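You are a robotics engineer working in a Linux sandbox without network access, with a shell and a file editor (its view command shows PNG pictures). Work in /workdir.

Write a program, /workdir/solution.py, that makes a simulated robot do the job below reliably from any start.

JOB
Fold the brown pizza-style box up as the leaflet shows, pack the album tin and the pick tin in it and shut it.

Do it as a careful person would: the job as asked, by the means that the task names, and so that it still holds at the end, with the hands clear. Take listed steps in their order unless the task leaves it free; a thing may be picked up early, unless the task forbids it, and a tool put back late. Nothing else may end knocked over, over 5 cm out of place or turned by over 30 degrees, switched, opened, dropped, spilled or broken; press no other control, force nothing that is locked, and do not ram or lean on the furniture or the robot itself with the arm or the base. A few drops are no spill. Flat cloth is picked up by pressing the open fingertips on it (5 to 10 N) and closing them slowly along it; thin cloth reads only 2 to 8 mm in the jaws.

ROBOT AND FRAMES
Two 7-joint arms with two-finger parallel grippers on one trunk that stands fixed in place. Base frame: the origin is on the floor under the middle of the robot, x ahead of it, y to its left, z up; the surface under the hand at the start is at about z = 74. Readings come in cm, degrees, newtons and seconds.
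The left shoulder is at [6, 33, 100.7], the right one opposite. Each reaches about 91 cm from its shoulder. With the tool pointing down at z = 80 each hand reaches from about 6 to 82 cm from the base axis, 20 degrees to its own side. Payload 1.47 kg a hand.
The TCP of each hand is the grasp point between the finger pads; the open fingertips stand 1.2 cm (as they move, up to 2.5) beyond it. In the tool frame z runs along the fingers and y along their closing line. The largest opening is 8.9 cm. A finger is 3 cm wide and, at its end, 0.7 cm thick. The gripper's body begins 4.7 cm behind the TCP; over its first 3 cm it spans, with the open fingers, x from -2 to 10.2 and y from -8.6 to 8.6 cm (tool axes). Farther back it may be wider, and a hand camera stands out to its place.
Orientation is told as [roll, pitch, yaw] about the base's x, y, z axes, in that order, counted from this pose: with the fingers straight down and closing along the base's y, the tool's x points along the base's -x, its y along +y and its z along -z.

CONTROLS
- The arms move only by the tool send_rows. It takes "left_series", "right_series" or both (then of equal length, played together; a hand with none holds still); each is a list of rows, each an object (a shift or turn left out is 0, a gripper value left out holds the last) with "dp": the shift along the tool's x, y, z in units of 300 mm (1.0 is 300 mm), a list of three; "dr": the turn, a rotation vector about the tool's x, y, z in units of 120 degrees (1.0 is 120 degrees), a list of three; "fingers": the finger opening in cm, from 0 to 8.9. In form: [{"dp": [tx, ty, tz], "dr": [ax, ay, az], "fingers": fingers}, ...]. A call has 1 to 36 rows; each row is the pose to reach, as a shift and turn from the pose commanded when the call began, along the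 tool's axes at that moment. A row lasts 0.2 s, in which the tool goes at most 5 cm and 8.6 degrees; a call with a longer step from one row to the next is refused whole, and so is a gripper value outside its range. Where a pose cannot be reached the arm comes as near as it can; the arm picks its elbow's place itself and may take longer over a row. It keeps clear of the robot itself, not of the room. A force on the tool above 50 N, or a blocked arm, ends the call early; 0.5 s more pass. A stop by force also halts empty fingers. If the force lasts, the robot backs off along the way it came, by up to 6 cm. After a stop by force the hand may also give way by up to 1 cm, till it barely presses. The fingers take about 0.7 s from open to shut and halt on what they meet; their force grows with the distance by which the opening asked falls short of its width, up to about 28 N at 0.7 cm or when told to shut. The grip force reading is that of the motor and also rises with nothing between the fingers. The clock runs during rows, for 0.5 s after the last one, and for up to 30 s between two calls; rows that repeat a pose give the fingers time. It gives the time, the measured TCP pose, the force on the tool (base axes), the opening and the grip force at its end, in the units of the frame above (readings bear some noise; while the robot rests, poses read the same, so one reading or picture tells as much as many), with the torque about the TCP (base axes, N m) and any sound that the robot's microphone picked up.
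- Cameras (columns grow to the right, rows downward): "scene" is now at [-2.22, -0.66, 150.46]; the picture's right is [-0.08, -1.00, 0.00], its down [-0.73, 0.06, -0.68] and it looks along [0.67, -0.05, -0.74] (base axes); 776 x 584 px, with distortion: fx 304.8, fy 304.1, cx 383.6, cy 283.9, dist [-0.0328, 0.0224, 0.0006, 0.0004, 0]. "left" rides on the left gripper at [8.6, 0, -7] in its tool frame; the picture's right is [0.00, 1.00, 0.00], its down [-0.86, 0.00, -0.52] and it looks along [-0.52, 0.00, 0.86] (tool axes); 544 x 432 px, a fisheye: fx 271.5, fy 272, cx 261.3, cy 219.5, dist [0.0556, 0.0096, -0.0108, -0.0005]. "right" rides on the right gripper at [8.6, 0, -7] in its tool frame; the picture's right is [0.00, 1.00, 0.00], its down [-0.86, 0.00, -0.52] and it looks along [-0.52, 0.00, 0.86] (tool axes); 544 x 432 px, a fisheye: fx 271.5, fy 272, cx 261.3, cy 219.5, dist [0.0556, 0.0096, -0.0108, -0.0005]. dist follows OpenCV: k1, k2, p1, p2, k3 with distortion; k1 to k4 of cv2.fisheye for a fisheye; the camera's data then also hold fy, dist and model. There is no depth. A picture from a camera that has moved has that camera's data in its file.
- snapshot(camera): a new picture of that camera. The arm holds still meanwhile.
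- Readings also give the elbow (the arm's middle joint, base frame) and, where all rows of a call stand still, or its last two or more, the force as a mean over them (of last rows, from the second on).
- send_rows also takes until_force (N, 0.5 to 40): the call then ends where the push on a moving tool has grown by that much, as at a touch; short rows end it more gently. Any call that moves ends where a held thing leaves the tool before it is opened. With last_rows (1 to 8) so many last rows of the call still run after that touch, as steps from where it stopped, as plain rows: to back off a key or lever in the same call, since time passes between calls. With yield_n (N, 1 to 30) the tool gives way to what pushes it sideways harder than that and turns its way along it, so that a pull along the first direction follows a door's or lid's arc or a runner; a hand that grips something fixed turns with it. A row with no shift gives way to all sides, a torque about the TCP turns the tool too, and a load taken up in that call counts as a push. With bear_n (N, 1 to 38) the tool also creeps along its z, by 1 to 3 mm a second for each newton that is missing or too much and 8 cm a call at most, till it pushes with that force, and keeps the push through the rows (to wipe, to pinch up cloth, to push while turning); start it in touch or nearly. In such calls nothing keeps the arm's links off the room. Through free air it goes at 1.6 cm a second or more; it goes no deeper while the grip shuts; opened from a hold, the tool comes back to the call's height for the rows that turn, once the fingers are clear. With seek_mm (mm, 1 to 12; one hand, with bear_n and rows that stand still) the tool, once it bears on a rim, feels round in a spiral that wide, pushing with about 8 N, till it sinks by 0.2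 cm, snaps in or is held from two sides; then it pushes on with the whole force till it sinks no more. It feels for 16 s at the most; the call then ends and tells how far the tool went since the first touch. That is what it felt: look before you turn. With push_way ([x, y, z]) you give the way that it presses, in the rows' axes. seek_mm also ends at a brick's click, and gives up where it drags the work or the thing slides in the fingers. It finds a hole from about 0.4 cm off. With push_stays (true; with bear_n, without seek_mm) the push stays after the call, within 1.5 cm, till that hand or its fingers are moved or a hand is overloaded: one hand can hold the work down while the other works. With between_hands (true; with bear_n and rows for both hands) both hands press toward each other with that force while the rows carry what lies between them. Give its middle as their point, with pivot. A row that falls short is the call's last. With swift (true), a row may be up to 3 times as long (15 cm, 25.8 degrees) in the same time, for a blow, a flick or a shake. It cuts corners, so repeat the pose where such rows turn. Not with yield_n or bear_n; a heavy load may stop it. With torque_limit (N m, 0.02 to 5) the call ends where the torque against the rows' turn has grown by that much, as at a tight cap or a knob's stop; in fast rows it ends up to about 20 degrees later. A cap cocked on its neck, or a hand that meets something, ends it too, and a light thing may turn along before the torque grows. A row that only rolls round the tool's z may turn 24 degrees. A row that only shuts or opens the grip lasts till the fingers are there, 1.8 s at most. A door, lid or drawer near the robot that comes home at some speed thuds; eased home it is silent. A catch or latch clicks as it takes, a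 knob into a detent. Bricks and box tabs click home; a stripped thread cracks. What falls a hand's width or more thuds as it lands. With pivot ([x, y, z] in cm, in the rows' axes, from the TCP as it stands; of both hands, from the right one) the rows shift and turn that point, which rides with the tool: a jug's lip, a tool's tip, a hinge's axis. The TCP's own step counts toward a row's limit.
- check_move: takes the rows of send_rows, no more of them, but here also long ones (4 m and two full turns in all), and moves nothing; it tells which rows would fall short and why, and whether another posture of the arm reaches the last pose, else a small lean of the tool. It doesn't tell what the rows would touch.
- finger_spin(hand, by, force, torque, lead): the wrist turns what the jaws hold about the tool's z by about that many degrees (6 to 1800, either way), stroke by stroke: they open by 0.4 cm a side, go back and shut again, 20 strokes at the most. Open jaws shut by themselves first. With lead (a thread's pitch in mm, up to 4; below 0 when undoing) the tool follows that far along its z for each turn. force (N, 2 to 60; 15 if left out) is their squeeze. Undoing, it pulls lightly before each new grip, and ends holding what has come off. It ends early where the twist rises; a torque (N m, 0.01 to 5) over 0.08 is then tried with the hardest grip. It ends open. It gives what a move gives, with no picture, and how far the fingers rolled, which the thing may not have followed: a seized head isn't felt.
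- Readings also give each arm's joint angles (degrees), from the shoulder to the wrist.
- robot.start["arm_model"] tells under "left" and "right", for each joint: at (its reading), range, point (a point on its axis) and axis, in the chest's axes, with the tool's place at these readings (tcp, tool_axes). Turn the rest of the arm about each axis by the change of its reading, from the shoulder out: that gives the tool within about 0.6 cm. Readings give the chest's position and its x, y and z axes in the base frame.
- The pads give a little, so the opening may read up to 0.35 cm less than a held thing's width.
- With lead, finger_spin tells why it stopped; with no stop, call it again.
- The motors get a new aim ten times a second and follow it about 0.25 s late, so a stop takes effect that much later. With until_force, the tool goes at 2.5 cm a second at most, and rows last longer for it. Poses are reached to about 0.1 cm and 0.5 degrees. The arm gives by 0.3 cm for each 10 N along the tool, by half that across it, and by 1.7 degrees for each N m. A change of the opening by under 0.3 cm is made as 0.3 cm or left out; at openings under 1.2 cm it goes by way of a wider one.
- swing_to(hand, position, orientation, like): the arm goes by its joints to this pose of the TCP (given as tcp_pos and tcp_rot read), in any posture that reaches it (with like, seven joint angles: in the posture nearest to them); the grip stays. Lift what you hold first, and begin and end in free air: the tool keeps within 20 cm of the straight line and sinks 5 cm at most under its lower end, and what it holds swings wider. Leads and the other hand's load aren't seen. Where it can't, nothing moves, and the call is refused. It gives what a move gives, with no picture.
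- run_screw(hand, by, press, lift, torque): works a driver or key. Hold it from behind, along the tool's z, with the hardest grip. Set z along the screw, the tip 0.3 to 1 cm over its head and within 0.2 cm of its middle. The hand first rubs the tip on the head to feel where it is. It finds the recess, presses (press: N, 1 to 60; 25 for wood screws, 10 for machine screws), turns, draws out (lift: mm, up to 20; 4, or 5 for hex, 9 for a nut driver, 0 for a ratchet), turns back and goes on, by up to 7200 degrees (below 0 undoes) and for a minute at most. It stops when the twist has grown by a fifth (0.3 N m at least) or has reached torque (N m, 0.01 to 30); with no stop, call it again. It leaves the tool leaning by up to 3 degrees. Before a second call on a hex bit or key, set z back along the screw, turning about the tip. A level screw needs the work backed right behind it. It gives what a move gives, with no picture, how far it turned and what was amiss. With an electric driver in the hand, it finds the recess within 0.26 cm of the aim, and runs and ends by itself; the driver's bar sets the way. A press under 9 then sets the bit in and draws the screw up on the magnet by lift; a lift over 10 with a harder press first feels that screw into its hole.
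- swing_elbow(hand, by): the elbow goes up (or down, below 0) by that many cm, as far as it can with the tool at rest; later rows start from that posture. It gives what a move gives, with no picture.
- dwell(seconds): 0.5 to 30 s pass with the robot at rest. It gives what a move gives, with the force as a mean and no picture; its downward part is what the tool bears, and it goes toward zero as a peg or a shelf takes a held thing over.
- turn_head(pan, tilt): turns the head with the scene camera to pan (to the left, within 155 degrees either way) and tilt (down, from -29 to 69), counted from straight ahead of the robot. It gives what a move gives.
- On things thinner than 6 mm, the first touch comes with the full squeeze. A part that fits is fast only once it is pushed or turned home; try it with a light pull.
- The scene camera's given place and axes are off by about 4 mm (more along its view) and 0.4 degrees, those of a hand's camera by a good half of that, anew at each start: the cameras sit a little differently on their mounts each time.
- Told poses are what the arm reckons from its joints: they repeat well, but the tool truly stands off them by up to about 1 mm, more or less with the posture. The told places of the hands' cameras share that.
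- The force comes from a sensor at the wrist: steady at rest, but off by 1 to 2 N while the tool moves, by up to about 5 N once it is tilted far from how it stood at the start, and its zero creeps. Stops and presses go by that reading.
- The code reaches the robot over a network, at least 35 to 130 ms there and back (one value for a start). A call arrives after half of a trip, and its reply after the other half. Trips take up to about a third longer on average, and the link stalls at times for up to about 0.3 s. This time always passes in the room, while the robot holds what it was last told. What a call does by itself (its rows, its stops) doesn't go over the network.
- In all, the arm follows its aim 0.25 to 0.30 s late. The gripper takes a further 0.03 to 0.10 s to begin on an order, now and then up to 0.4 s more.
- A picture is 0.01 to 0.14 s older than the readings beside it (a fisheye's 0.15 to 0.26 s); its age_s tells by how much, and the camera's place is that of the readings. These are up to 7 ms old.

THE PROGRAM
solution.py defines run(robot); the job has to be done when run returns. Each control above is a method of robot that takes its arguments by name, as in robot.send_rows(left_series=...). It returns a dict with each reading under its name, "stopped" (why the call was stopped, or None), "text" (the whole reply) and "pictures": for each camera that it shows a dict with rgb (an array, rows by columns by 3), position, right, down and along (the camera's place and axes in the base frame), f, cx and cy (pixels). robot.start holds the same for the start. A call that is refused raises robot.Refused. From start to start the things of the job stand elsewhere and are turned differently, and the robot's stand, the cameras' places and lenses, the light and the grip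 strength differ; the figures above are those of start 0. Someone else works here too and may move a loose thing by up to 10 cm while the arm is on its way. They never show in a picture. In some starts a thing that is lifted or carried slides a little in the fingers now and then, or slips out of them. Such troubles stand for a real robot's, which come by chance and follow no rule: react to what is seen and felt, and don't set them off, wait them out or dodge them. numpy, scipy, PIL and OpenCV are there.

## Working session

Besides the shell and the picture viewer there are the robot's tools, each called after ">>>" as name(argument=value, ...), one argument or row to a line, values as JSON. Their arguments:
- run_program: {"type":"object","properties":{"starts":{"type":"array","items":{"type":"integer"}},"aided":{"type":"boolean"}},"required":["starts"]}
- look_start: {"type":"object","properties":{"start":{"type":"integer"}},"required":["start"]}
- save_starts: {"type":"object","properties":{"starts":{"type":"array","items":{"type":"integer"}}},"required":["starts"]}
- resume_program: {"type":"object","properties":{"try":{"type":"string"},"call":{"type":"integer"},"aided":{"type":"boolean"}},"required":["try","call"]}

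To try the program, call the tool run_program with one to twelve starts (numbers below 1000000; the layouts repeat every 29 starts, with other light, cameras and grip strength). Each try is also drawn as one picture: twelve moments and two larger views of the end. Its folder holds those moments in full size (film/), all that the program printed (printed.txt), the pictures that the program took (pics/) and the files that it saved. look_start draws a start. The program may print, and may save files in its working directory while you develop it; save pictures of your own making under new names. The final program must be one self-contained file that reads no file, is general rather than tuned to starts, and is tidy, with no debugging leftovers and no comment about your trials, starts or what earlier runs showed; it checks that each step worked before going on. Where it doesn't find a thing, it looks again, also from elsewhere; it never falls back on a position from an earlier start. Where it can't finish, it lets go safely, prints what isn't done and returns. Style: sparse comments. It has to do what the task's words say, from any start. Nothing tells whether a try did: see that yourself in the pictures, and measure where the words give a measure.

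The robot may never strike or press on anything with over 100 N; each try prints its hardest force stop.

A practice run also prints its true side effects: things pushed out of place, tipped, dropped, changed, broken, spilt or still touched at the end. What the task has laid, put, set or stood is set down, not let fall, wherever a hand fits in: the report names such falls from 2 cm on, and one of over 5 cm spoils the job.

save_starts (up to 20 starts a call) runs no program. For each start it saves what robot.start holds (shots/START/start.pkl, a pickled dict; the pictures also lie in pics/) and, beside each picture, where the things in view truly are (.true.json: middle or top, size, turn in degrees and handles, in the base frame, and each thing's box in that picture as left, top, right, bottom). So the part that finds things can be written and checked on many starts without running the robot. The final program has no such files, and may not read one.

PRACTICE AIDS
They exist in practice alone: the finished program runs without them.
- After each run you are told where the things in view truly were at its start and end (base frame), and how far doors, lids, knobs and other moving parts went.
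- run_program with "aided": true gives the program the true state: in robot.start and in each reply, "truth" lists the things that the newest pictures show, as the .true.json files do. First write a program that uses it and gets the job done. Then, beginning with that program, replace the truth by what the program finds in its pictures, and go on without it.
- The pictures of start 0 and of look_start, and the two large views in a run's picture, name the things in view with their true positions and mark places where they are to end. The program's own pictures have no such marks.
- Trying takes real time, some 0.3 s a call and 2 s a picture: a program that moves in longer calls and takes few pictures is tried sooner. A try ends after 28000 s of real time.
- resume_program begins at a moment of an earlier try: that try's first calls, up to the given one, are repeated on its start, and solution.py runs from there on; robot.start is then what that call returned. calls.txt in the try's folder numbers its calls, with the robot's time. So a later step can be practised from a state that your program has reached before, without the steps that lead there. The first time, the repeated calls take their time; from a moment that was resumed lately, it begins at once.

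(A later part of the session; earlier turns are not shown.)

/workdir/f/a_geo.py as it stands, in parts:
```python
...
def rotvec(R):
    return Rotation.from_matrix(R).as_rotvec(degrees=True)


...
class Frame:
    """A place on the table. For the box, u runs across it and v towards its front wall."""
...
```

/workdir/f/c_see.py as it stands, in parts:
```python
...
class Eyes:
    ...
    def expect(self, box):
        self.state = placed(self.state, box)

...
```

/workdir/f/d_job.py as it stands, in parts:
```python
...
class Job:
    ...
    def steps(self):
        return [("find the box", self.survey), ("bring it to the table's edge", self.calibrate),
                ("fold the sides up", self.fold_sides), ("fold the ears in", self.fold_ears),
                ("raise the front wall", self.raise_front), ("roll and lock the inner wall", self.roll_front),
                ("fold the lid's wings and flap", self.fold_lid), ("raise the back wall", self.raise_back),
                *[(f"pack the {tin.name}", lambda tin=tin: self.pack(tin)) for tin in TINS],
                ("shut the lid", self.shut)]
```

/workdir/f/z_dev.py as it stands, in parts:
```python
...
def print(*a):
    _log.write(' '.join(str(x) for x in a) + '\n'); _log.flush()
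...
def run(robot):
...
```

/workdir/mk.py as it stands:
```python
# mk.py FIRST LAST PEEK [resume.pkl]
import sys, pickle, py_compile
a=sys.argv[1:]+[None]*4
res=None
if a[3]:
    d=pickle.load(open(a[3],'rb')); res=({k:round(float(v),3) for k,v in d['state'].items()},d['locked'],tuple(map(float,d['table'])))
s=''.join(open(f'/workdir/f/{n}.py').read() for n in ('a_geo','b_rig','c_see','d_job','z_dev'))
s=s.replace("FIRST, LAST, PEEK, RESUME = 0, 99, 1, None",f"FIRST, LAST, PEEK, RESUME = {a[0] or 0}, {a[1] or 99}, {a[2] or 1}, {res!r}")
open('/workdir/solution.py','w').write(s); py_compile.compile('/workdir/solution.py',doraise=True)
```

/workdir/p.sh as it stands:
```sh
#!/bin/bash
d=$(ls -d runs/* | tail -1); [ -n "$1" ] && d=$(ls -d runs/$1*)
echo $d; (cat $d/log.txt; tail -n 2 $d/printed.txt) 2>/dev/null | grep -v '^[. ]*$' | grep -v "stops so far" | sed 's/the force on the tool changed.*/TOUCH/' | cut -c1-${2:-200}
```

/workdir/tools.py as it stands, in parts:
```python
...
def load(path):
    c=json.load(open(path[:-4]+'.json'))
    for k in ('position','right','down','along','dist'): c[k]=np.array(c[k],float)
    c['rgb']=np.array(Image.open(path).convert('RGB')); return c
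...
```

```bash
cd /workdir && ./p.sh 047
```

```text
runs/047_start47
[374] look1 q0.94 46.8 -16.3 176.8 [-0.03  0.14  0.21] front=48(46) top=55(55) s+=80(80) e++=85(86) e+-=95(94) s-=73(73) e-+=78(82) e--=93(92) 
[374] STEP 5 roll and lock the inner wall
   [385] l F[0.3, 0.1, 3.6] w9.0 s+=90 s-=85
   [388] r F[-0.5, 1.6, 0.7] w8.78 top=62 e++=89 e-+=86 s+=92 s-=89
   [390] r F[-0.4, 0.4, -0.6] w8.78 top=62 front=64 e++=89 e-+=88 s+=92 s-=89
   [391] r F[-0.7, -1.6, -0.1] w8.86 top=62 front=85 e++=90 e-+=89 s+=92 s-=89
   [393] r F[-0.9, -0.2, -0.3] w5.83 top=62 front=88 e++=90 e-+=90 s+=92 s-=90
   [396] r F[0.2, -1.4, 0.6] w5.15 top=63 front=90 e++=90 e-+=90 s+=92 s-=90
   [398] r F[-1.2, -2.4, 4.3] w4.75 top=74 inner=9 front=90 e++=90 e-+=90 s+=92 s-=90
   [400] r F[0.5, -2.7, 3.4] w4.68 top=86 inner=16 front=90 e++=90 e--=95 e-+=90 s+=92 s-=90
   [401] r F[-0.6, -2.9, 5.2] w4.39 top=97 inner=18 front=90 e++=90 e--=95 e-+=90 s+=92 s-=90
   [402] r F[-0.8, -1.8, 6.7] w4.1 top=99 inner=26 front=90 e++=90 e--=95 e-+=90 s+=92 s-=90
   [403] r F[-0.7, -3.1, 6.7] w3.64 top=99 inner=38 front=90 e++=90 e-+=90 e--=95 s+=92 s-=90
   [405] r F[0.2, -2.2, 5.0] w3.1 inner=50 top=98 front=90 e++=90 e-+=90 e--=96 s+=92 s-=90
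   [407] r F[-1.1, -5.6, 9.3] w2.41 inner=60 top=97 front=90 e++=90 e+-=98 e-+=90 e--=96 s+=92 s-=90
   [409] r F[1.2, -1.9, 8.3] w2.23 top=96 front=89 inner=65 e++=90 e+-=99 e-+=90 e--=97 s+=92 s-=90
   [410] r F[-0.5, -5.4, 9.5] w2.27 inner=66 top=94 front=89 e++=90 e+-=99 e-+=90 e--=98 s+=92 s-=90
   [412] r F[0.0, -1.3, 8.8] w2.12 top=92 front=89 inner=69 e++=90 e+-=99 e-+=90 e--=98 s+=92 s-=91
   [413] r F[-0.5, -4.9, 9.8] w2.2 inner=72 top=90 front=89 e++=90 e+-=99 e-+=90 e--=98 s+=92 s-=91
   [415] r F[1.8, -1.4, 7.0] w2.05 front=89 top=88 inner=76 e++=90 e+-=99 e-+=90 e--=98 s+=92 s-=91
   [416] r F[0.7, -4.1, 7.1] w2.09 inner=78 top=86 front=89 e++=90 e+-=99 e-+=90 e--=98 s+=92 s-=91
   [418] r F[1.1, -2.0, 7.2] w1.66 front=89 inner=94 top=76 e++=90 e+-=100 e-+=90 e--=99 s+=92 s-=91
   [419] r F[2.2, -1.2, 5.1] w1.66 inner=97 front=90 top=73 e++=90 e+-=101 e-+=90 e--=99 s+=92 s-=91
   [421] r F[2.4, 4.0, 4.8] w1.55 inner=103 front=89 top=69 e++=90 e+-=102 e-+=90 e--=100 s+=92 s-=91
   [423] r F[3.6, -2.8, 2.6] w0.97 inner=110 front=90 top=70 e++=90 e+-=103 e-+=90 e--=100 s+=92 s-=91
   [426] HEARD click, click
   [426] STOP stopped in row 3 (left hand): the held thing left the tool; the commanded pose is now the measured one
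[431] look3 q0.90 47.3 -15.9 176.5 [-0.02  0.13 -0.1 ] front=82(90) top=90(81) inner=90(99) s+=92(91) e++=90(90) s-=92(91) e-+=90(90) 
   [439] r F[-6.9, 0.8, 20.0] w0.0 top=89 inner=90
[444] look4 q0.92 47.4 -15.9 176.7 [-0.01  0.06  0.15] front=90(90) top=90(90) inner=90(90) 
DONE
```

```bash
cd /workdir && python3 mk.py 0 99 1 && cat q.py
```

```text
# q.py runprefix... : compact logs
import sys,glob,re
for a in sys.argv[1:]:
  for d in sorted(glob.glob(f'/workdir/runs/{a}*')):
    print('==',d.split('/')[-1]); out=[]; fmax=0
    try: L=open(d+'/log.txt').read().splitlines()
    except Exception: L=open(d+'/printed.txt').read().splitlines()[-8:]
    for l in L:
        m=re.match(r'\s+\[\d+\] [lr] F\[(.*?)\]',l)
        if m: fmax=max(fmax,sum(float(x)**2 for x in m[1].split(','))**.5); continue
        if 'left the tool' in l and 'STOP' in l: out.append('slip'+l.split()[0]); continue
        if 'TOUCH' in l or 'force on the tool changed' in l or 'grown' in l: out.append('touch'+l.split()[0]); continue
        if 'STEP' in l:
            if fmax>12: out.append(f'Fmax{fmax:.0f}')
            fmax=0; out.append('\n'+l.split()[0]+'S'+l.split()[2]); continue
        m=re.match(r'\[\d+\] look(\d+) q(\S+) (\S+ \S+ \S+) (\[.*?\])?(.*)',l)
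        if m:
            e=[abs(float(x)) for x in m[4][1:-1].split()] if m[4] else [0,0,0]
            bad=e[0]>.3 or e[1]>.3 or e[2]>.9 or float(m[2])<.75
            out.append(f"L{m[1]}"+(f" q{m[2]} {m[3]} {m[4]}" if bad else '')+' '+m[5].strip()); continue
        m=re.match(r'\s+\[\d+\] tin(\d+) (\w)\w+ tin (\w+) (None|\[.*?\]) \[(.*?)\]',l)
        if m:
            if m[4]=='None': out.append(f'tin{m[1]} {m[3]} None [{m[5]}]'); continue
            p=[float(x) for x in m[4][1:-1].split()]; t=[float(x) for x in m[5].split()]
            e=((p[0]-t[0])**2+(p[1]-t[1])**2)**.5 if t else 0; y=(p[2]-t[3]+90)%180-90 if t else 0
            out.append(f"t{m[1]}{m[3][0]}({p[0]:.0f},{p[1]:.0f})"+(f" err{e:.1f},{y:.0f}" if e>(2.5 if m[3]=='scene' else .5) or abs(y)>(15 if m[3]=='scene' else 4) else '')); continue
        out.append(re.sub(r'\s+',' ',l.strip())[:170])
    if fmax>12: out.append(f'Fmax{fmax:.0f}')
    print('|'.join(o.strip(' ') for o in out))
```

>>> run_program(
  starts=[60,67,70,78,59,66,83,63],
  aided=true,
)

```text
start 60: the program ran to its end; ended at 23 s after 16 calls; force stops 0; side effects: mailer is still touched; mailer back is still touched; picture: runs/048_start60/film.png
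truly, at the start (base frame, cm): brown pizza-style box middle [60.5, -24.9, 74.1], turned -180.0 degrees; album tin middle [81.2, -17.9, 74.9], turned 1.0 degrees; brown pizza-style box inside top [60.5, -25.1, 74.3], turned -180.0 degrees; pick tin middle [82.3, -29.4, 74.8], turned -151.0 degrees; brown pizza-style box right back ear middle [48.7, -35.2, 74.1], turned to 0.0 degrees (shut 90.0, open 0.0); brown pizza-style box right lid wing middle [49.9, -45.4, 74.1], turned to 0.0 degrees (shut 90.0, open 0.0); brown pizza-style box right front ear middle [48.6, -14.7, 74.1], turned to -0.0 degrees (shut 90.0, open 0.0); brown pizza-style box right side middle [48.7, -25.0, 74.1], turned to 0.0 degrees (shut 90.0, open 0.0); brown pizza-style box inner wall middle [60.3, -8.6, 74.1], turned to -0.0 degrees (shut 90.0, open 0.0); brown pizza-style box wall top middle [60.4, -11.6, 74.1], turned to -0.0 degrees (shut 90.0, open 0.0); brown pizza-style box back wall middle [60.5, -35.2, 74.1], turned to -0.0 degrees (shut 90.0, open 0.0); brown pizza-style box lid middle [60.6, -45.0, 74.1], turned to 0.0 degrees (shut 90.0, open 0.0); brown pizza-style box front wall middle [60.4, -14.6, 74.1], turned to -0.0 degrees (shut 90.0, open 0.0); brown pizza-style box lid flap middle [60.7, -54.4, 74.1], turned to 0.0 degrees (shut 90.0, open 0.0); mallet stick middle [75.8, 17.6, 75.9], turned -90.0 degrees; brown pizza-style box left lid wing middle [71.3, -45.3, 74.1], turned to 0.0 degrees (shut 90.0, open 0.0)
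truly, at the end (base frame, cm): brown pizza-style box middle [60.6, -24.9, 74.1], turned -180.0 degrees; album tin middle [81.2, -17.9, 74.9], turned 1.0 degrees; brown pizza-style box inside top [60.6, -25.1, 74.3], turned -180.0 degrees; pick tin middle [82.3, -29.4, 74.8], turned -151.0 degrees; brown pizza-style box back wall middle [60.6, -35.2, 74.1], turned to 0.0 degrees (shut 90.0, open 0.0); brown pizza-style box left back ear middle [72.4, -35.1, 74.1], turned to 0.0 degrees (shut 90.0, open 0.0); brown pizza-style box right back ear middle [48.8, -35.2, 74.1], turned to 0.0 degrees (shut 90.0, open 0.0); brown pizza-style box lid middle [60.7, -45.0, 74.1], turned to 0.0 degrees (shut 90.0, open 0.0); brown pizza-style box left side middle [72.4, -24.8, 74.1], turned to 0.0 degrees (shut 90.0, open 0.0); brown pizza-style box right side middle [48.7, -25.0, 74.1], turned to 0.0 degrees (shut 90.0, open 0.0); brown pizza-style box left lid wing middle [71.4, -45.3, 74.2], turned to 0.0 degrees (shut 90.0, open 0.0); brown pizza-style box right lid wing middle [50.0, -45.4, 74.2], turned to 0.0 degrees (shut 90.0, open 0.0); brown pizza-style box front wall middle [60.5, -14.6, 74.2], turned to -0.0 degrees (shut 90.0, open 0.0); brown pizza-style box wall top middle [60.5, -11.6, 74.2], turned to -0.0 degrees (shut 90.0, open 0.0); brown pizza-style box left front ear middle [72.3, -14.6, 74.2], turned to -0.0 degrees (shut 90.0, open 0.0); brown pizza-style box right front ear middle [48.7, -14.7, 74.2], turned to -0.0 degrees (shut 90.0, open 0.0)
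truly, parts that move: brown pizza-style box right back ear turns from 90 (shut) to 0 (open) degrees: 0 at the start, 0 to 0 on the way, 0 at the end; brown pizza-style box right lid wing turns from 90 (shut) to 0 (open) degrees: 0 at the start, 0 to 0 on the way, 0 at the end; brown pizza-style box right front ear turns from 90 (shut) to 0 (open) degrees: -0 at the start, -0 to -0 on the way, -0 at the end; brown pizza-style box right side turns from 90 (shut) to 0 (open) degrees: 0 at the start, 0 to 0 on the way, 0 at the end; brown pizza-style box inner wall turns from 90 (shut) to 0 (open) degrees: -0 at the start, -0 to -0 on the way, -0 at the end; brown pizza-style box wall top turns from 90 (shut) to 0 (open) degrees: -0 at the start, -0 to -0 on the way, -0 at the end; brown pizza-style box back wall turns from 90 (shut) to 0 (open) degrees: -0 at the start, -0 to -0 on the way, 0 at the end; brown pizza-style box lid turns from 90 (shut) to 0 (open) degrees: 0 at the start, 0 to 0 on the way, 0 at the end

start 67: the program ran to its end; ended at 24 s after 16 calls; force stops 0; side effects: mailer is still touched; mailer lid is still touched; picture: runs/048_start67/film.png
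truly, at the start (base frame, cm): brown pizza-style box middle [61.8, -2.5, 74.1], turned -179.0 degrees; album tin middle [82.2, 7.0, 74.9], turned -105.0 degrees; brown pizza-style box inside top [61.8, -2.6, 74.3], turned -179.0 degrees; pick tin middle [81.8, -6.2, 74.8], turned -146.0 degrees; brown pizza-style box right lid wing middle [51.3, -23.0, 74.1], turned to 0.0 degrees (shut 90.0, open 0.0); brown pizza-style box inner wall middle [61.7, 13.8, 74.1], turned to -0.0 degrees (shut 90.0, open 0.0); mallet stick middle [75.8, 27.6, 75.9], turned -90.0 degrees; brown pizza-style box lid middle [62.0, -22.6, 74.1], turned to 0.0 degrees (shut 90.0, open 0.0); brown pizza-style box right back ear middle [50.1, -12.8, 74.1], turned to 0.0 degrees (shut 90.0, open 0.0); mallet stick middle [75.8, 32.5, 75.9], turned -90.0 degrees; brown pizza-style box wall top middle [61.7, 10.8, 74.1], turned to -0.0 degrees (shut 90.0, open 0.0); brown pizza-style box lid flap middle [62.1, -31.9, 74.1], turned to 0.0 degrees (shut 90.0, open 0.0); brown pizza-style box back wall middle [61.9, -12.8, 74.1], turned to -0.0 degrees (shut 90.0, open 0.0); stick rest middle [75.8, 30.0, 75.0], turned -90.0 degrees; brown pizza-style box front wall middle [61.7, 7.9, 74.1], turned to -0.0 degrees (shut 90.0, open 0.0); mallet head middle [69.8, 39.5, 75.1], turned 90.0 degrees
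truly, at the end (base frame, cm): brown pizza-style box middle [61.9, -2.5, 74.1], turned -179.0 degrees; album tin middle [82.2, 7.0, 74.9], turned -105.0 degrees; brown pizza-style box inside top [61.9, -2.7, 74.3], turned -179.0 degrees; pick tin middle [81.8, -6.2, 74.8], turned -146.0 degrees; brown pizza-style box lid middle [62.0, -22.6, 74.1], turned to 0.0 degrees (shut 90.0, open 0.0); brown pizza-style box front wall middle [61.8, 7.8, 74.1], turned to 0.0 degrees (shut 90.0, open 0.0); brown pizza-style box lid flap middle [62.1, -32.0, 74.1], turned to 0.0 degrees (shut 90.0, open 0.0); brown pizza-style box left lid wing middle [72.8, -22.8, 74.1], turned to 0.0 degrees (shut 90.0, open 0.0); brown pizza-style box wall top middle [61.7, 10.8, 74.1], turned to -0.0 degrees (shut 90.0, open 0.0); brown pizza-style box back wall middle [62.0, -12.8, 74.1], turned to -0.0 degrees (shut 90.0, open 0.0); brown pizza-style box right lid wing middle [51.3, -23.0, 74.1], turned to 0.0 degrees (shut 90.0, open 0.0); brown pizza-style box right side middle [50.0, -2.6, 74.1], turned to 0.0 degrees (shut 90.0, open 0.0); brown pizza-style box left side middle [73.7, -2.4, 74.1], turned to 0.0 degrees (shut 90.0, open 0.0); brown pizza-style box inner wall middle [61.7, 13.8, 74.2], turned to -0.0 degrees (shut 90.0, open 0.0); brown pizza-style box right front ear middle [50.0, 7.7, 74.1], turned to 0.0 degrees (shut 90.0, open 0.0); brown pizza-style box left front ear middle [73.6, 7.9, 74.1], turned to 0.0 degrees (shut 90.0, open 0.0)
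truly, parts that move: brown pizza-style box right lid wing turns from 90 (shut) to 0 (open) degrees: 0 at the start, 0 to 0 on the way, 0 at the end; brown pizza-style box inner wall turns from 90 (shut) to 0 (open) degrees: -0 at the start, -0 to -0 on the way, -0 at the end; brown pizza-style box lid turns from 90 (shut) to 0 (open) degrees: 0 at the start, 0 to 0 on the way, 0 at the end; brown pizza-style box right back ear turns from 90 (shut) to 0 (open) degrees: 0 at the start, 0 to 0 on the way, 0 at the end; brown pizza-style box wall top turns from 90 (shut) to 0 (open) degrees: -0 at the start, -0 to -0 on the way, -0 at the end; brown pizza-style box lid flap turns from 90 (shut) to 0 (open) degrees: 0 at the start, 0 to 0 on the way, 0 at the end; brown pizza-style box back wall turns from 90 (shut) to 0 (open) degrees: -0 at the start, -0 to -0 on the way, -0 at the end; brown pizza-style box front wall turns from 90 (shut) to 0 (open) degrees: -0 at the start, -0 to -0 on the way, 0 at the end

start 70: the program ran to its end; ended at 21 s after 15 calls; force stops 0; side effects: mailer is still touched; mailer front is still touched; mailer lid is still touched; picture: runs/048_start70/film.png
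truly, at the start (base frame, cm): brown pizza-style box middle [61.2, 1.5, 74.1], turned -178.0 degrees; album tin middle [82.2, 2.8, 74.9], turned 105.0 degrees; brown pizza-style box inside top [61.2, 1.3, 74.3], turned -178.0 degrees; pick tin middle [82.9, -19.0, 74.8], turned 115.0 degrees; brown pizza-style box lid flap middle [62.0, -28.0, 74.1], turned to 0.0 degrees (shut 90.0, open 0.0); brown pizza-style box lid middle [61.8, -18.7, 74.1], turned to 0.0 degrees (shut 90.0, open 0.0); brown pizza-style box right lid wing middle [51.0, -19.3, 74.1], turned to 0.0 degrees (shut 90.0, open 0.0); brown pizza-style box left lid wing middle [72.5, -18.7, 74.1], turned to 0.0 degrees (shut 90.0, open 0.0); brown pizza-style box back wall middle [61.5, -8.9, 74.1], turned to -0.0 degrees (shut 90.0, open 0.0); brown pizza-style box right back ear middle [49.7, -9.1, 74.1], turned to 0.0 degrees (shut 90.0, open 0.0); brown pizza-style box right front ear middle [49.1, 11.4, 74.1], turned to -0.0 degrees (shut 90.0, open 0.0); brown pizza-style box left back ear middle [73.3, -8.5, 74.1], turned to 0.0 degrees (shut 90.0, open 0.0); brown pizza-style box right side middle [49.4, 1.1, 74.1], turned to 0.0 degrees (shut 90.0, open 0.0); brown pizza-style box inner wall middle [60.7, 17.7, 74.1], turned to 0.0 degrees (shut 90.0, open 0.0); brown pizza-style box wall top middle [60.8, 14.8, 74.1], turned to -0.0 degrees (shut 90.0, open 0.0); brown pizza-style box front wall middle [60.9, 11.8, 74.1], turned to -0.0 degrees (shut 90.0, open 0.0)
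truly, at the end (base frame, cm): brown pizza-style box middle [61.2, 1.5, 74.1], turned -178.0 degrees; album tin middle [82.2, 2.8, 74.9], turned 105.0 degrees; brown pizza-style box inside top [61.3, 1.3, 74.3], turned -178.0 degrees; pick tin middle [82.9, -19.0, 74.8], turned 115.0 degrees; brown pizza-style box lid middle [61.8, -18.7, 74.1], turned to 0.0 degrees (shut 90.0, open 0.0); brown pizza-style box front wall middle [60.9, 11.8, 74.1], turned to 0.0 degrees (shut 90.0, open 0.0); brown pizza-style box lid flap middle [62.1, -28.0, 74.1], turned to 0.0 degrees (shut 90.0, open 0.0); brown pizza-style box wall top middle [60.9, 14.8, 74.2], turned to -0.0 degrees (shut 90.0, open 0.0); brown pizza-style box right lid wing middle [51.1, -19.3, 74.1], turned to 0.0 degrees (shut 90.0, open 0.0); brown pizza-style box back wall middle [61.5, -8.9, 74.1], turned to -0.0 degrees (shut 90.0, open 0.0); brown pizza-style box left lid wing middle [72.6, -18.7, 74.1], turned to 0.0 degrees (shut 90.0, open 0.0); brown pizza-style box right side middle [49.4, 1.1, 74.1], turned to 0.0 degrees (shut 90.0, open 0.0); brown pizza-style box left side middle [73.1, 1.8, 74.1], turned to 0.0 degrees (shut 90.0, open 0.0); brown pizza-style box inner wall middle [60.8, 17.7, 74.2], turned to -0.0 degrees (shut 90.0, open 0.0); brown pizza-style box right front ear middle [49.2, 11.4, 74.1], turned to 0.0 degrees (shut 90.0, open 0.0); brown pizza-style box left front ear middle [72.7, 12.0, 74.1], turned to 0.0 degrees (shut 90.0, open 0.0)
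truly, parts that move: brown pizza-style box lid flap turns from 90 (shut) to 0 (open) degrees: 0 at the start, 0 to 0 on the way, 0 at the end; brown pizza-style box lid turns from 90 (shut) to 0 (open) degrees: 0 at the start, 0 to 0 on the way, 0 at the end; brown pizza-style box right lid wing turns from 90 (shut) to 0 (open) degrees: 0 at the start, 0 to 0 on the way, 0 at the end; brown pizza-style box left lid wing turns from 90 (shut) to 0 (open) degrees: 0 at the start, 0 to 0 on the way, 0 at the end; brown pizza-style box back wall turns from 90 (shut) to 0 (open) degrees: -0 at the start, -0 to -0 on the way, -0 at the end; brown pizza-style box right back ear turns from 90 (shut) to 0 (open) degrees: 0 at the start, 0 to 0 on the way, 0 at the end; brown pizza-style box right front ear turns from 90 (shut) to 0 (open) degrees: -0 at the start, -0 to -0 on the way, 0 at the end; brown pizza-style box left back ear turns from 90 (shut) to 0 (open) degrees: 0 at the start, 0 to 0 on the way, 0 at the end

start 78: the program ran to its end; ended at 21 s after 15 calls; force stops 0; side effects: mailer is still touched; mailer lid is still touched; picture: runs/048_start78/film.png
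truly, at the start (base frame, cm): brown pizza-style box middle [56.7, -8.1, 74.1], turned -2.0 degrees; album tin middle [81.5, -3.0, 74.9], turned -3.0 degrees; brown pizza-style box inside top [56.7, -7.9, 74.3], turned -2.0 degrees; pick tin middle [81.7, 5.6, 74.8], turned 101.0 degrees; brown pizza-style box left front ear middle [44.6, -18.0, 74.1], turned to -0.0 degrees (shut 90.0, open 0.0); brown pizza-style box inner wall middle [56.2, -24.3, 74.1], turned to 0.0 degrees (shut 90.0, open 0.0); brown pizza-style box left side middle [44.9, -7.7, 74.1], turned to -0.0 degrees (shut 90.0, open 0.0); brown pizza-style box wall top middle [56.3, -21.4, 74.1], turned to 0.0 degrees (shut 90.0, open 0.0); brown pizza-style box front wall middle [56.4, -18.4, 74.1], turned to -0.0 degrees (shut 90.0, open 0.0); brown pizza-style box left lid wing middle [46.7, 12.7, 74.1], turned to 0.0 degrees (shut 90.0, open 0.0); brown pizza-style box left back ear middle [45.2, 2.5, 74.1], turned to 0.0 degrees (shut 90.0, open 0.0); brown pizza-style box lid middle [57.4, 12.0, 74.1], turned to 0.0 degrees (shut 90.0, open 0.0); brown pizza-style box back wall middle [57.0, 2.2, 74.1], turned to 0.0 degrees (shut 90.0, open 0.0); brown pizza-style box lid flap middle [57.7, 21.4, 74.1], turned to -0.0 degrees (shut 90.0, open 0.0); brown pizza-style box right front ear middle [68.2, -18.7, 74.1], turned to -0.0 degrees (shut 90.0, open 0.0); brown pizza-style box right side middle [68.5, -8.5, 74.1], turned to -0.0 degrees (shut 90.0, open 0.0)
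truly, at the end (base frame, cm): brown pizza-style box middle [56.8, -8.1, 74.1], turned -2.0 degrees; album tin middle [81.5, -3.0, 74.9], turned -3.0 degrees; brown pizza-style box inside top [56.8, -7.9, 74.3], turned -2.0 degrees; pick tin middle [81.7, 5.6, 74.8], turned 101.0 degrees; brown pizza-style box lid middle [57.4, 12.0, 74.1], turned to -0.0 degrees (shut 90.0, open 0.0); brown pizza-style box front wall middle [56.4, -18.4, 74.1], turned to 0.0 degrees (shut 90.0, open 0.0); brown pizza-style box lid flap middle [57.7, 21.4, 74.1], turned to 0.0 degrees (shut 90.0, open 0.0); brown pizza-style box right lid wing middle [68.1, 12.0, 74.1], turned to 0.0 degrees (shut 90.0, open 0.0); brown pizza-style box left lid wing middle [46.7, 12.7, 74.1], turned to 0.0 degrees (shut 90.0, open 0.0); brown pizza-style box wall top middle [56.3, -21.4, 74.2], turned to -0.0 degrees (shut 90.0, open 0.0); brown pizza-style box back wall middle [57.1, 2.2, 74.1], turned to 0.0 degrees (shut 90.0, open 0.0); brown pizza-style box left side middle [45.0, -7.7, 74.2], turned to 0.0 degrees (shut 90.0, open 0.0); brown pizza-style box right side middle [68.6, -8.5, 74.1], turned to 0.0 degrees (shut 90.0, open 0.0); brown pizza-style box inner wall middle [56.2, -24.3, 74.2], turned to -0.0 degrees (shut 90.0, open 0.0); brown pizza-style box left front ear middle [44.6, -18.0, 74.2], turned to 0.0 degrees (shut 90.0, open 0.0); brown pizza-style box right front ear middle [68.2, -18.7, 74.2], turned to 0.0 degrees (shut 90.0, open 0.0)
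truly, parts that move: brown pizza-style box left front ear turns from 90 (shut) to 0 (open) degrees: -0 at the start, -0 to -0 on the way, 0 at the end; brown pizza-style box inner wall turns from 90 (shut) to 0 (open) degrees: 0 at the start, 0 to 0 on the way, -0 at the end; brown pizza-style box left side turns from 90 (shut) to 0 (open) degrees: -0 at the start, -0 to -0 on the way, 0 at the end; brown pizza-style box wall top turns from 90 (shut) to 0 (open) degrees: 0 at the start, 0 to 0 on the way, -0 at the end; brown pizza-style box front wall turns from 90 (shut) to 0 (open) degrees: -0 at the start, -0 to -0 on the way, 0 at the end; brown pizza-style box left lid wing turns from 90 (shut) to 0 (open) degrees: 0 at the start, 0 to 0 on the way, 0 at the end; brown pizza-style box left back ear turns from 90 (shut) to 0 (open) degrees: 0 at the start, 0 to 0 on the way, 0 at the end; brown pizza-style box lid turns from 90 (shut) to 0 (open) degrees: 0 at the start, 0 to 0 on the way, -0 at the end

start 59: the program ran to its end; ended at 21 s after 15 calls; force stops 0; side effects: mailer is still touched; mailer front is still touched; mailer lid is still touched; picture: runs/048_start59/film.png
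truly, at the start (base frame, cm): brown pizza-style box middle [64.0, -14.0, 74.1], turned 10.0 degrees; album tin middle [81.9, -5.7, 74.9], turned -106.0 degrees; brown pizza-style box inside top [64.0, -13.8, 74.3], turned 10.0 degrees; pick tin middle [81.4, -29.2, 74.8], turned 108.0 degrees; brown pizza-style box left lid wing middle [49.8, 4.3, 74.1], turned to 0.0 degrees (shut 90.0, open 0.0); brown pizza-style box left back ear middle [50.6, -6.0, 74.1], turned to 0.0 degrees (shut 90.0, open 0.0); brown pizza-style box lid flap middle [58.8, 15.0, 74.1], turned to -0.0 degrees (shut 90.0, open 0.0); brown pizza-style box lid middle [60.4, 5.8, 74.1], turned to 0.0 degrees (shut 90.0, open 0.0); brown pizza-style box back wall middle [62.2, -3.8, 74.1], turned to 0.0 degrees (shut 90.0, open 0.0); brown pizza-style box left side middle [52.4, -16.1, 74.1], turned to -0.0 degrees (shut 90.0, open 0.0); brown pizza-style box right lid wing middle [70.9, 8.0, 74.1], turned to 0.0 degrees (shut 90.0, open 0.0); brown pizza-style box left front ear middle [54.2, -26.2, 74.1], turned to -0.0 degrees (shut 90.0, open 0.0); mallet stick middle [75.8, 17.6, 75.9], turned -90.0 degrees; brown pizza-style box right back ear middle [73.8, -1.8, 74.1], turned to 0.0 degrees (shut 90.0, open 0.0); mallet head middle [64.3, 32.5, 75.1], turned 90.0 degrees; mallet stick middle [75.8, 22.5, 75.9], turned -90.0 degrees
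truly, at the end (base frame, cm): brown pizza-style box middle [64.1, -14.0, 74.1], turned 10.0 degrees; album tin middle [81.9, -5.7, 74.9], turned -106.0 degrees; brown pizza-style box inside top [64.1, -13.8, 74.3], turned 10.0 degrees; pick tin middle [81.4, -29.2, 74.8], turned 108.0 degrees; brown pizza-style box lid middle [60.6, 5.8, 74.1], turned to 0.0 degrees (shut 90.0, open 0.0); brown pizza-style box front wall middle [66.0, -24.2, 74.1], turned to 0.0 degrees (shut 90.0, open 0.0); brown pizza-style box lid flap middle [58.9, 15.0, 74.1], turned to 0.0 degrees (shut 90.0, open 0.0); brown pizza-style box wall top middle [66.5, -27.1, 74.1], turned to -0.0 degrees (shut 90.0, open 0.0); brown pizza-style box right lid wing middle [71.1, 8.0, 74.1], turned to 0.0 degrees (shut 90.0, open 0.0); brown pizza-style box back wall middle [62.3, -3.8, 74.1], turned to -0.0 degrees (shut 90.0, open 0.0); brown pizza-style box left lid wing middle [50.0, 4.2, 74.1], turned to 0.0 degrees (shut 90.0, open 0.0); brown pizza-style box right side middle [75.8, -11.9, 74.1], turned to 0.0 degrees (shut 90.0, open 0.0); brown pizza-style box left side middle [52.5, -16.1, 74.1], turned to 0.0 degrees (shut 90.0, open 0.0); brown pizza-style box inner wall middle [67.0, -30.0, 74.2], turned to -0.0 degrees (shut 90.0, open 0.0); brown pizza-style box right front ear middle [77.6, -22.0, 74.2], turned to 0.0 degrees (shut 90.0, open 0.0); brown pizza-style box left front ear middle [54.3, -26.2, 74.2], turned to 0.0 degrees (shut 90.0, open 0.0)
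truly, parts that move: brown pizza-style box left lid wing turns from 90 (shut) to 0 (open) degrees: 0 at the start, 0 to 0 on the way, 0 at the end; brown pizza-style box left back ear turns from 90 (shut) to 0 (open) degrees: 0 at the start, 0 to 0 on the way, 0 at the end; brown pizza-style box lid flap turns from 90 (shut) to 0 (open) degrees: -0 at the start, -0 to -0 on the way, 0 at the end; brown pizza-style box lid turns from 90 (shut) to 0 (open) degrees: 0 at the start, 0 to 0 on the way, 0 at the end; brown pizza-style box back wall turns from 90 (shut) to 0 (open) degrees: 0 at the start, 0 to 0 on the way, -0 at the end; brown pizza-style box left side turns from 90 (shut) to 0 (open) degrees: -0 at the start, -0 to -0 on the way, 0 at the end; brown pizza-style box right lid wing turns from 90 (shut) to 0 (open) degrees: 0 at the start, 0 to 0 on the way, 0 at the end; brown pizza-style box left front ear turns from 90 (shut) to 0 (open) degrees: -0 at the start, -0 to -0 on the way, 0 at the end

start 66: the program ran to its end; ended at 22 s after 16 calls; force stops 0; side effects: mailer is still touched; mailer front is still touched; mailer lid is still touched; picture: runs/048_start66/film.png
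truly, at the start (base frame, cm): brown pizza-style box middle [54.1, -2.6, 74.1], turned -15.0 degrees; album tin middle [81.5, 11.6, 74.9], turned -82.0 degrees; brown pizza-style box inside top [54.2, -2.4, 74.3], turned -15.0 degrees; pick tin middle [80.9, -15.5, 74.8], turned 15.0 degrees; brown pizza-style box left back ear middle [45.3, 10.4, 74.1], turned to 0.0 degrees (shut 90.0, open 0.0); brown pizza-style box left lid wing middle [49.0, 19.9, 74.1], turned to 0.0 degrees (shut 90.0, open 0.0); brown pizza-style box left side middle [42.7, 0.4, 74.1], turned to -0.0 degrees (shut 90.0, open 0.0); brown pizza-style box back wall middle [56.8, 7.4, 74.1], turned to 0.0 degrees (shut 90.0, open 0.0); brown pizza-style box lid middle [59.3, 16.9, 74.1], turned to 0.0 degrees (shut 90.0, open 0.0); brown pizza-style box inner wall middle [50.0, -18.3, 74.1], turned to 0.0 degrees (shut 90.0, open 0.0); brown pizza-style box lid flap middle [61.7, 25.9, 74.1], turned to -0.0 degrees (shut 90.0, open 0.0); brown pizza-style box wall top middle [50.7, -15.4, 74.1], turned to -0.0 degrees (shut 90.0, open 0.0); brown pizza-style box front wall middle [51.5, -12.6, 74.1], turned to -0.0 degrees (shut 90.0, open 0.0); brown pizza-style box left front ear middle [40.1, -9.5, 74.1], turned to -0.0 degrees (shut 90.0, open 0.0); brown pizza-style box right lid wing middle [69.7, 14.5, 74.1], turned to 0.0 degrees (shut 90.0, open 0.0); brown pizza-style box right back ear middle [68.2, 4.3, 74.1], turned to 0.0 degrees (shut 90.0, open 0.0)
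truly, at the end (base frame, cm): brown pizza-style box middle [54.2, -2.6, 74.1], turned -15.0 degrees; album tin middle [81.5, 11.6, 74.9], turned -82.0 degrees; brown pizza-style box inside top [54.2, -2.4, 74.3], turned -15.0 degrees; pick tin middle [80.9, -15.5, 74.8], turned 15.0 degrees; brown pizza-style box lid middle [59.3, 16.9, 74.1], turned to 0.0 degrees (shut 90.0, open 0.0); brown pizza-style box front wall middle [51.5, -12.5, 74.1], turned to 0.0 degrees (shut 90.0, open 0.0); brown pizza-style box lid flap middle [61.7, 25.9, 74.1], turned to 0.0 degrees (shut 90.0, open 0.0); brown pizza-style box wall top middle [50.8, -15.4, 74.2], turned to -0.0 degrees (shut 90.0, open 0.0); brown pizza-style box left lid wing middle [49.1, 20.0, 74.1], turned to 0.0 degrees (shut 90.0, open 0.0); brown pizza-style box right lid wing middle [69.8, 14.5, 74.1], turned to 0.0 degrees (shut 90.0, open 0.0); brown pizza-style box back wall middle [56.8, 7.4, 74.1], turned to -0.0 degrees (shut 90.0, open 0.0); brown pizza-style box left side middle [42.8, 0.5, 74.1], turned to 0.0 degrees (shut 90.0, open 0.0); brown pizza-style box right side middle [65.6, -5.6, 74.1], turned to 0.0 degrees (shut 90.0, open 0.0); brown pizza-style box inner wall middle [50.0, -18.3, 74.2], turned to -0.0 degrees (shut 90.0, open 0.0); brown pizza-style box left front ear middle [40.2, -9.5, 74.2], turned to 0.0 degrees (shut 90.0, open 0.0); brown pizza-style box right front ear middle [63.0, -15.5, 74.1], turned to 0.0 degrees (shut 90.0, open 0.0)
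truly, parts that move: brown pizza-style box left back ear turns from 90 (shut) to 0 (open) degrees: 0 at the start, 0 to 0 on the way, 0 at the end; brown pizza-style box left lid wing turns from 90 (shut) to 0 (open) degrees: 0 at the start, 0 to 0 on the way, 0 at the end; brown pizza-style box left side turns from 90 (shut) to 0 (open) degrees: -0 at the start, -0 to -0 on the way, 0 at the end; brown pizza-style box back wall turns from 90 (shut) to 0 (open) degrees: 0 at the start, 0 to 0 on the way, -0 at the end; brown pizza-style box lid turns from 90 (shut) to 0 (open) degrees: 0 at the start, 0 to 0 on the way, 0 at the end; brown pizza-style box inner wall turns from 90 (shut) to 0 (open) degrees: 0 at the start, 0 to 0 on the way, -0 at the end; brown pizza-style box lid flap turns from 90 (shut) to 0 (open) degrees: -0 at the start, -0 to -0 on the way, 0 at the end; brown pizza-style box wall top turns from 90 (shut) to 0 (open) degrees: -0 at the start, -0 to -0 on the way, -0 at the end

start 83: the program ran to its end; ended at 20 s after 15 calls; force stops 0; side effects: mailer is still touched; mailer front is still touched; mailer lid is still touched; picture: runs/048_start83/film.png
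truly, at the start (base frame, cm): brown pizza-style box middle [49.3, 13.9, 74.1], turned 162.0 degrees; album tin middle [74.2, 33.5, 74.9], turned -129.0 degrees; brown pizza-style box inside top [49.3, 13.8, 74.3], turned 162.0 degrees; pick tin middle [75.8, 10.1, 74.8], turned -137.0 degrees; brown pizza-style box left lid wing middle [53.2, -8.8, 74.1], turned to 0.0 degrees (shut 90.0, open 0.0); brown pizza-style box lid middle [43.1, -5.2, 74.1], turned to -0.0 degrees (shut 90.0, open 0.0); brown pizza-style box lid flap middle [40.2, -14.1, 74.1], turned to 0.0 degrees (shut 90.0, open 0.0); brown pizza-style box right front ear middle [41.2, 27.3, 74.1], turned to -0.0 degrees (shut 90.0, open 0.0); brown pizza-style box left back ear middle [57.4, 0.5, 74.1], turned to 0.0 degrees (shut 90.0, open 0.0); brown pizza-style box inner wall middle [54.3, 29.4, 74.1], turned to -0.0 degrees (shut 90.0, open 0.0); brown pizza-style box wall top middle [53.4, 26.6, 74.1], turned to -0.0 degrees (shut 90.0, open 0.0); brown pizza-style box back wall middle [46.1, 4.1, 74.1], turned to -0.0 degrees (shut 90.0, open 0.0); brown pizza-style box front wall middle [52.5, 23.8, 74.1], turned to -0.0 degrees (shut 90.0, open 0.0); brown pizza-style box right side middle [38.1, 17.6, 74.1], turned to -0.0 degrees (shut 90.0, open 0.0); brown pizza-style box right lid wing middle [32.8, -2.2, 74.1], turned to 0.0 degrees (shut 90.0, open 0.0); brown pizza-style box left side middle [60.5, 10.3, 74.1], turned to -0.0 degrees (shut 90.0, open 0.0)
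truly, at the end (base frame, cm): brown pizza-style box middle [49.3, 13.9, 74.1], turned 162.0 degrees; album tin middle [74.2, 33.5, 74.9], turned -129.0 degrees; brown pizza-style box inside top [49.3, 13.8, 74.3], turned 162.0 degrees; pick tin middle [75.8, 10.1, 74.8], turned -137.0 degrees; brown pizza-style box lid middle [43.1, -5.2, 74.1], turned to -0.0 degrees (shut 90.0, open 0.0); brown pizza-style box front wall middle [52.5, 23.8, 74.1], turned to 0.0 degrees (shut 90.0, open 0.0); brown pizza-style box lid flap middle [40.2, -14.1, 74.1], turned to 0.1 degrees (shut 90.0, open 0.0); brown pizza-style box wall top middle [53.5, 26.6, 74.1], turned to 0.0 degrees (shut 90.0, open 0.0); brown pizza-style box back wall middle [46.2, 4.1, 74.1], turned to 0.0 degrees (shut 90.0, open 0.0); brown pizza-style box right lid wing middle [32.8, -2.2, 74.1], turned to 0.0 degrees (shut 90.0, open 0.0); brown pizza-style box left lid wing middle [53.2, -8.8, 74.1], turned to 0.0 degrees (shut 90.0, open 0.0); brown pizza-style box right side middle [38.1, 17.6, 74.1], turned to 0.0 degrees (shut 90.0, open 0.0); brown pizza-style box left side middle [60.6, 10.3, 74.1], turned to 0.0 degrees (shut 90.0, open 0.0); brown pizza-style box inner wall middle [54.4, 29.4, 74.2], turned to -0.0 degrees (shut 90.0, open 0.0); brown pizza-style box right front ear middle [41.3, 27.3, 74.2], turned to 0.0 degrees (shut 90.0, open 0.0); brown pizza-style box left front ear middle [63.7, 20.0, 74.1], turned to 0.0 degrees (shut 90.0, open 0.0)
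truly, parts that move: brown pizza-style box left lid wing turns from 90 (shut) to 0 (open) degrees: 0 at the start, 0 to 0 on the way, 0 at the end; brown pizza-style box lid turns from 90 (shut) to 0 (open) degrees: -0 at the start, -0 to -0 on the way, -0 at the end; brown pizza-style box lid flap turns from 90 (shut) to 0 (open) degrees: 0 at the start, 0 to 0.1 on the way, 0.1 at the end; brown pizza-style box right front ear turns from 90 (shut) to 0 (open) degrees: -0 at the start, -0 to -0 on the way, 0 at the end; brown pizza-style box left back ear turns from 90 (shut) to 0 (open) degrees: 0 at the start, 0 to 0 on the way, 0 at the end; brown pizza-style box inner wall turns from 90 (shut) to 0 (open) degrees: -0 at the start, -0 to -0 on the way, -0 at the end; brown pizza-style box wall top turns from 90 (shut) to 0 (open) degrees: -0 at the start, -0 to -0 on the way, 0 at the end; brown pizza-style box back wall turns from 90 (shut) to 0 (open) degrees: -0 at the start, -0 to -0 on the way, 0 at the end

start 63: the program ran to its end; ended at 21 s after 16 calls; force stops 0; side effects: mailer is still touched; mailer front is still touched; mailer lid is still touched; picture: runs/048_start63/film.png
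truly, at the start (base frame, cm): brown pizza-style box middle [59.0, 8.6, 74.1], turned 162.0 degrees; album tin middle [83.8, 16.9, 74.9], turned 34.0 degrees; brown pizza-style box inside top [58.9, 8.5, 74.3], turned 162.0 degrees; pick tin middle [72.0, -16.8, 74.8], turned -112.0 degrees; yellow t-shirt middle [67.5, -65.8, 76.6], its own corners (two of the hem, then the upper outer ends) [[62.0, -68.1, 74.6], [64.6, -63.4, 74.2], [68.4, -69.1, 74.1], [67.4, -51.2, 74.7]], the middle of its top edge [71.5, -61.9, 74.2], 20% lying open
truly, at the end (base frame, cm): brown pizza-style box middle [59.1, 8.6, 74.1], turned 162.0 degrees; album tin middle [83.8, 16.9, 74.9], turned 34.0 degrees; brown pizza-style box inside top [59.0, 8.5, 74.3], turned 162.0 degrees; pick tin middle [72.0, -16.8, 74.8], turned -112.0 degrees; brown pizza-style box lid middle [52.7, -10.5, 74.1], turned to 0.0 degrees (shut 90.0, open 0.0); brown pizza-style box front wall middle [62.3, 18.4, 74.1], turned to 0.0 degrees (shut 90.0, open 0.0); brown pizza-style box lid flap middle [49.8, -19.3, 74.1], turned to 0.0 degrees (shut 90.0, open 0.0); brown pizza-style box wall top middle [63.3, 21.3, 74.1], turned to -0.0 degrees (shut 90.0, open 0.0); brown pizza-style box back wall middle [55.8, -1.2, 74.1], turned to -0.0 degrees (shut 90.0, open 0.0); brown pizza-style box left lid wing middle [62.8, -14.1, 74.1], turned to 0.0 degrees (shut 90.0, open 0.0); brown pizza-style box right lid wing middle [42.4, -7.4, 74.1], turned to 0.0 degrees (shut 90.0, open 0.0); brown pizza-style box left side middle [70.3, 4.9, 74.1], turned to 0.0 degrees (shut 90.0, open 0.0); brown pizza-style box right side middle [47.9, 12.4, 74.1], turned to 0.0 degrees (shut 90.0, open 0.0); brown pizza-style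 box inner wall middle [64.2, 24.1, 74.2], turned to -0.0 degrees (shut 90.0, open 0.0); brown pizza-style box left front ear middle [73.5, 14.7, 74.1], turned to 0.0 degrees (shut 90.0, open 0.0); brown pizza-style box right front ear middle [51.1, 22.1, 74.2], turned to 0.0 degrees (shut 90.0, open 0.0)
truly, parts that move: brown pizza-style box right front ear turns from 90 (shut) to 0 (open) degrees: 0 at the start, 0 to 0 on the way, 0 at the end; brown pizza-style box right side turns from 90 (shut) to 0 (open) degrees: 0 at the start, 0 to 0 on the way, 0 at the end; brown pizza-style box wall top turns from 90 (shut) to 0 (open) degrees: -0 at the start, -0 to -0 on the way, -0 at the end; brown pizza-style box front wall turns from 90 (shut) to 0 (open) degrees: -0 at the start, -0 to -0 on the way, 0 at the end; brown pizza-style box inner wall turns from 90 (shut) to 0 (open) degrees: 0 at the start, 0 to 0 on the way, -0 at the end; brown pizza-style box right back ear turns from 90 (shut) to 0 (open) degrees: 0 at the start, 0 to 0 on the way, 0 at the end; brown pizza-style box left front ear turns from 90 (shut) to 0 (open) degrees: -0 at the start, -0 to -0 on the way, 0 at the end; brown pizza-style box lid flap turns from 90 (shut) to 0 (open) degrees: 0 at the start, 0 to 0 on the way, 0 at the end
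```

```bash
cd /workdir && tail -n 8 runs/048_start60/log.txt; for d in runs/048*; do head -n 3 $d/log.txt | tail -n 2; done
```

```text
    ~~~~~~~~~~~~~~~~~~~~~~~~~~~~~~~~~~~~~~~~~~~~~~~~~~~~~~~~~~~~~~~~~~~~~~~~~~~~~~~^^^^^^
  File "solution.py", line 761, in drag
    way = glide([[0, 0, 0], [0.8 * dx, 0, 0], [dx, dy, 1.3 * spin]], np.array([1, 1, 2.5]))
  File "solution.py", line 95, in glide
    s = np.r_[0, np.cumsum(np.abs(np.diff(points, axis=0)).max(axis=1) / step)]
                           ~~~~~~~~~~~~~~~~~~~~~~~~~~~~~~~~~~~~~~~~~~~~^~~~~~
ValueError: operands could not be broadcast together with shapes (2,) (3,) 

[10] disc1 True [ 0.    0.   -0.41]
[16] look2 q0.74 64.1 -13.9 -169.9 [ 0.08  0.1  -0.29]  
[10] disc1 True [ 0.5  -0.6  -0.57]
[16] look2 q0.79 60.4 -25.0 0.5 [-0.07 -0.11 -0.07]  
[9] disc1 True [-0.5   0.4   0.07]
[15] look2 q0.91 59.1 8.6 -18.6 [ 0.13  0.03 -0.54]  
[10] disc1 True [1.4 0.6 1. ]
[16] look2 q0.90 54.1 -2.3 165.3 [0.02 0.34 0.27]  
[11] disc1 True [ 0.7   0.   -0.57]
[20] look2 q0.91 62.0 -2.5 0.4 [ 0.16 -0.04 -0.2 ]  
[11] disc1 True [-0.2  -0.5   0.28]
[17] look2 q0.76 61.1 1.2 1.6 [-0.09 -0.25 -0.07]  
[10] disc1 True [-0.2   0.1  -0.28]
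[16] look2 q0.91 56.7 -7.6 178.2 [-0.04  0.51 -0.09]  
[10] disc1 True [0.7  1.1  0.07]
[16] look2 q0.79 49.2 14.5 -18.1 [-0.13  0.59 -0.07]  
```

```bash
cd /workdir && sed -i 's|np.cumsum(np.abs(np.diff(points, axis=0)).max(axis=1) / step)|np.cumsum((np.abs(np.diff(points, axis=0)) / step).max(axis=1))|' f/a_geo.py && cat > smoke.py <<'E'
# mock run of the job logic: ideal arms, eyes that believe the expectation
import sys, pickle, numpy as np, importlib.util, random
from scipy.spatial.transform import Rotation
src=''.join(open(f'/workdir/f/{n}.py').read() for n in ('a_geo','b_rig','c_see','d_job'))
if len(sys.argv)>1: src=open(sys.argv[1]).read()
import types; M=types.ModuleType('m'); exec(compile(src,'m.py','exec'),M.__dict__); open('/tmp/m.py','w').write(src)
class Robot:
    class Refused(Exception): pass
    def __init__(s):
        s.start=dict(pickle.load(open('shots/0/start.pkl','rb'))); s.r=dict(s.start); s.n=0; s.t=0; s.held=None
    def out(s,**k): s.n+=1; return {**s.r,'stopped':None,'clock':s.t,**k}
    def send_rows(s,left_series=None,right_series=None,**o):
        for h,rows in (('left',left_series),('right',right_series)):
            if not rows: continue
            assert 1<=len(rows)<=36
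            R=Rotation.from_euler('xyz',s.r[h+'_tcp_rot'],degrees=True).as_matrix()@M.DOWN; p=np.array(s.r[h+'_tcp_pos']); lp=np.zeros(3); lR=np.eye(3)
            for w in rows:
                d=np.array(w['dp'])*30; Q=Rotation.from_rotvec(np.array(w['dr'])*120,degrees=True).as_matrix()
                assert np.linalg.norm(d-lp)<=5.001,('step',np.linalg.norm(d-lp)); a=np.linalg.norm(M.rotvec(lR.T@Q)); assert a<=8.601,('turn',a); lp,lR=d,Q
                if 'fingers' in w: s.r[h+'_width']=s.held if (w['fingers']==0 and s.held) else w['fingers']
            s.r[h+'_tcp_pos']=(p+R@d).tolist(); s.r[h+'_tcp_rot']=Rotation.from_matrix(R@Q@M.DOWN).as_euler('xyz',degrees=True).tolist()
        s.t+=0.5+0.2*len(left_series or right_series)
        return s.out(heard='click')
    def dwell(s,seconds): s.t+=seconds; return s.out()
    def swing_to(s,hand,position,orientation,like): s.r[hand+'_tcp_pos']=position; s.r[hand+'_tcp_rot']=orientation; return s.out()
def trial(box,tins):
    r=Robot(); E=M.Eyes; seen={}
    def discover(self): self.expect(M.Frame(*box)); self.quality=1; return True
    def tin(self,t,camera,near,radius):
        r.held=t.width
        if camera=='scene': return M.Frame(*tins[t.name])
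        return near
    E.take=lambda self,*c:[]; E.discover=discover; E.track=lambda self,*a,**k:True; E.unmoved=lambda self,c:True; E.calibrate=lambda self,v:None; E.tin=tin; E.peek=lambda *a:None
    M.pale_table=lambda v,b:(40,20)
    if hasattr(M,'run'): M.run(r)
    else:
        job=M.Job(r)
        for name,step in job.steps(): step()
    print('ok',r.n,'calls',round(r.t),'s')
trial((60,-25,0),{'album tin':(81,-18,10),'pick tin':(70,10,100)})
trial((56,-8,178),{'album tin':(81,15,10),'pick tin':(82,-30,100)})
E
python3 smoke.py
```

```text
ok 273 calls 493 s
ok 288 calls 515 s
```

```bash
cd /workdir && python3 mk.py 0 99 1
```

```text
(no output)
```

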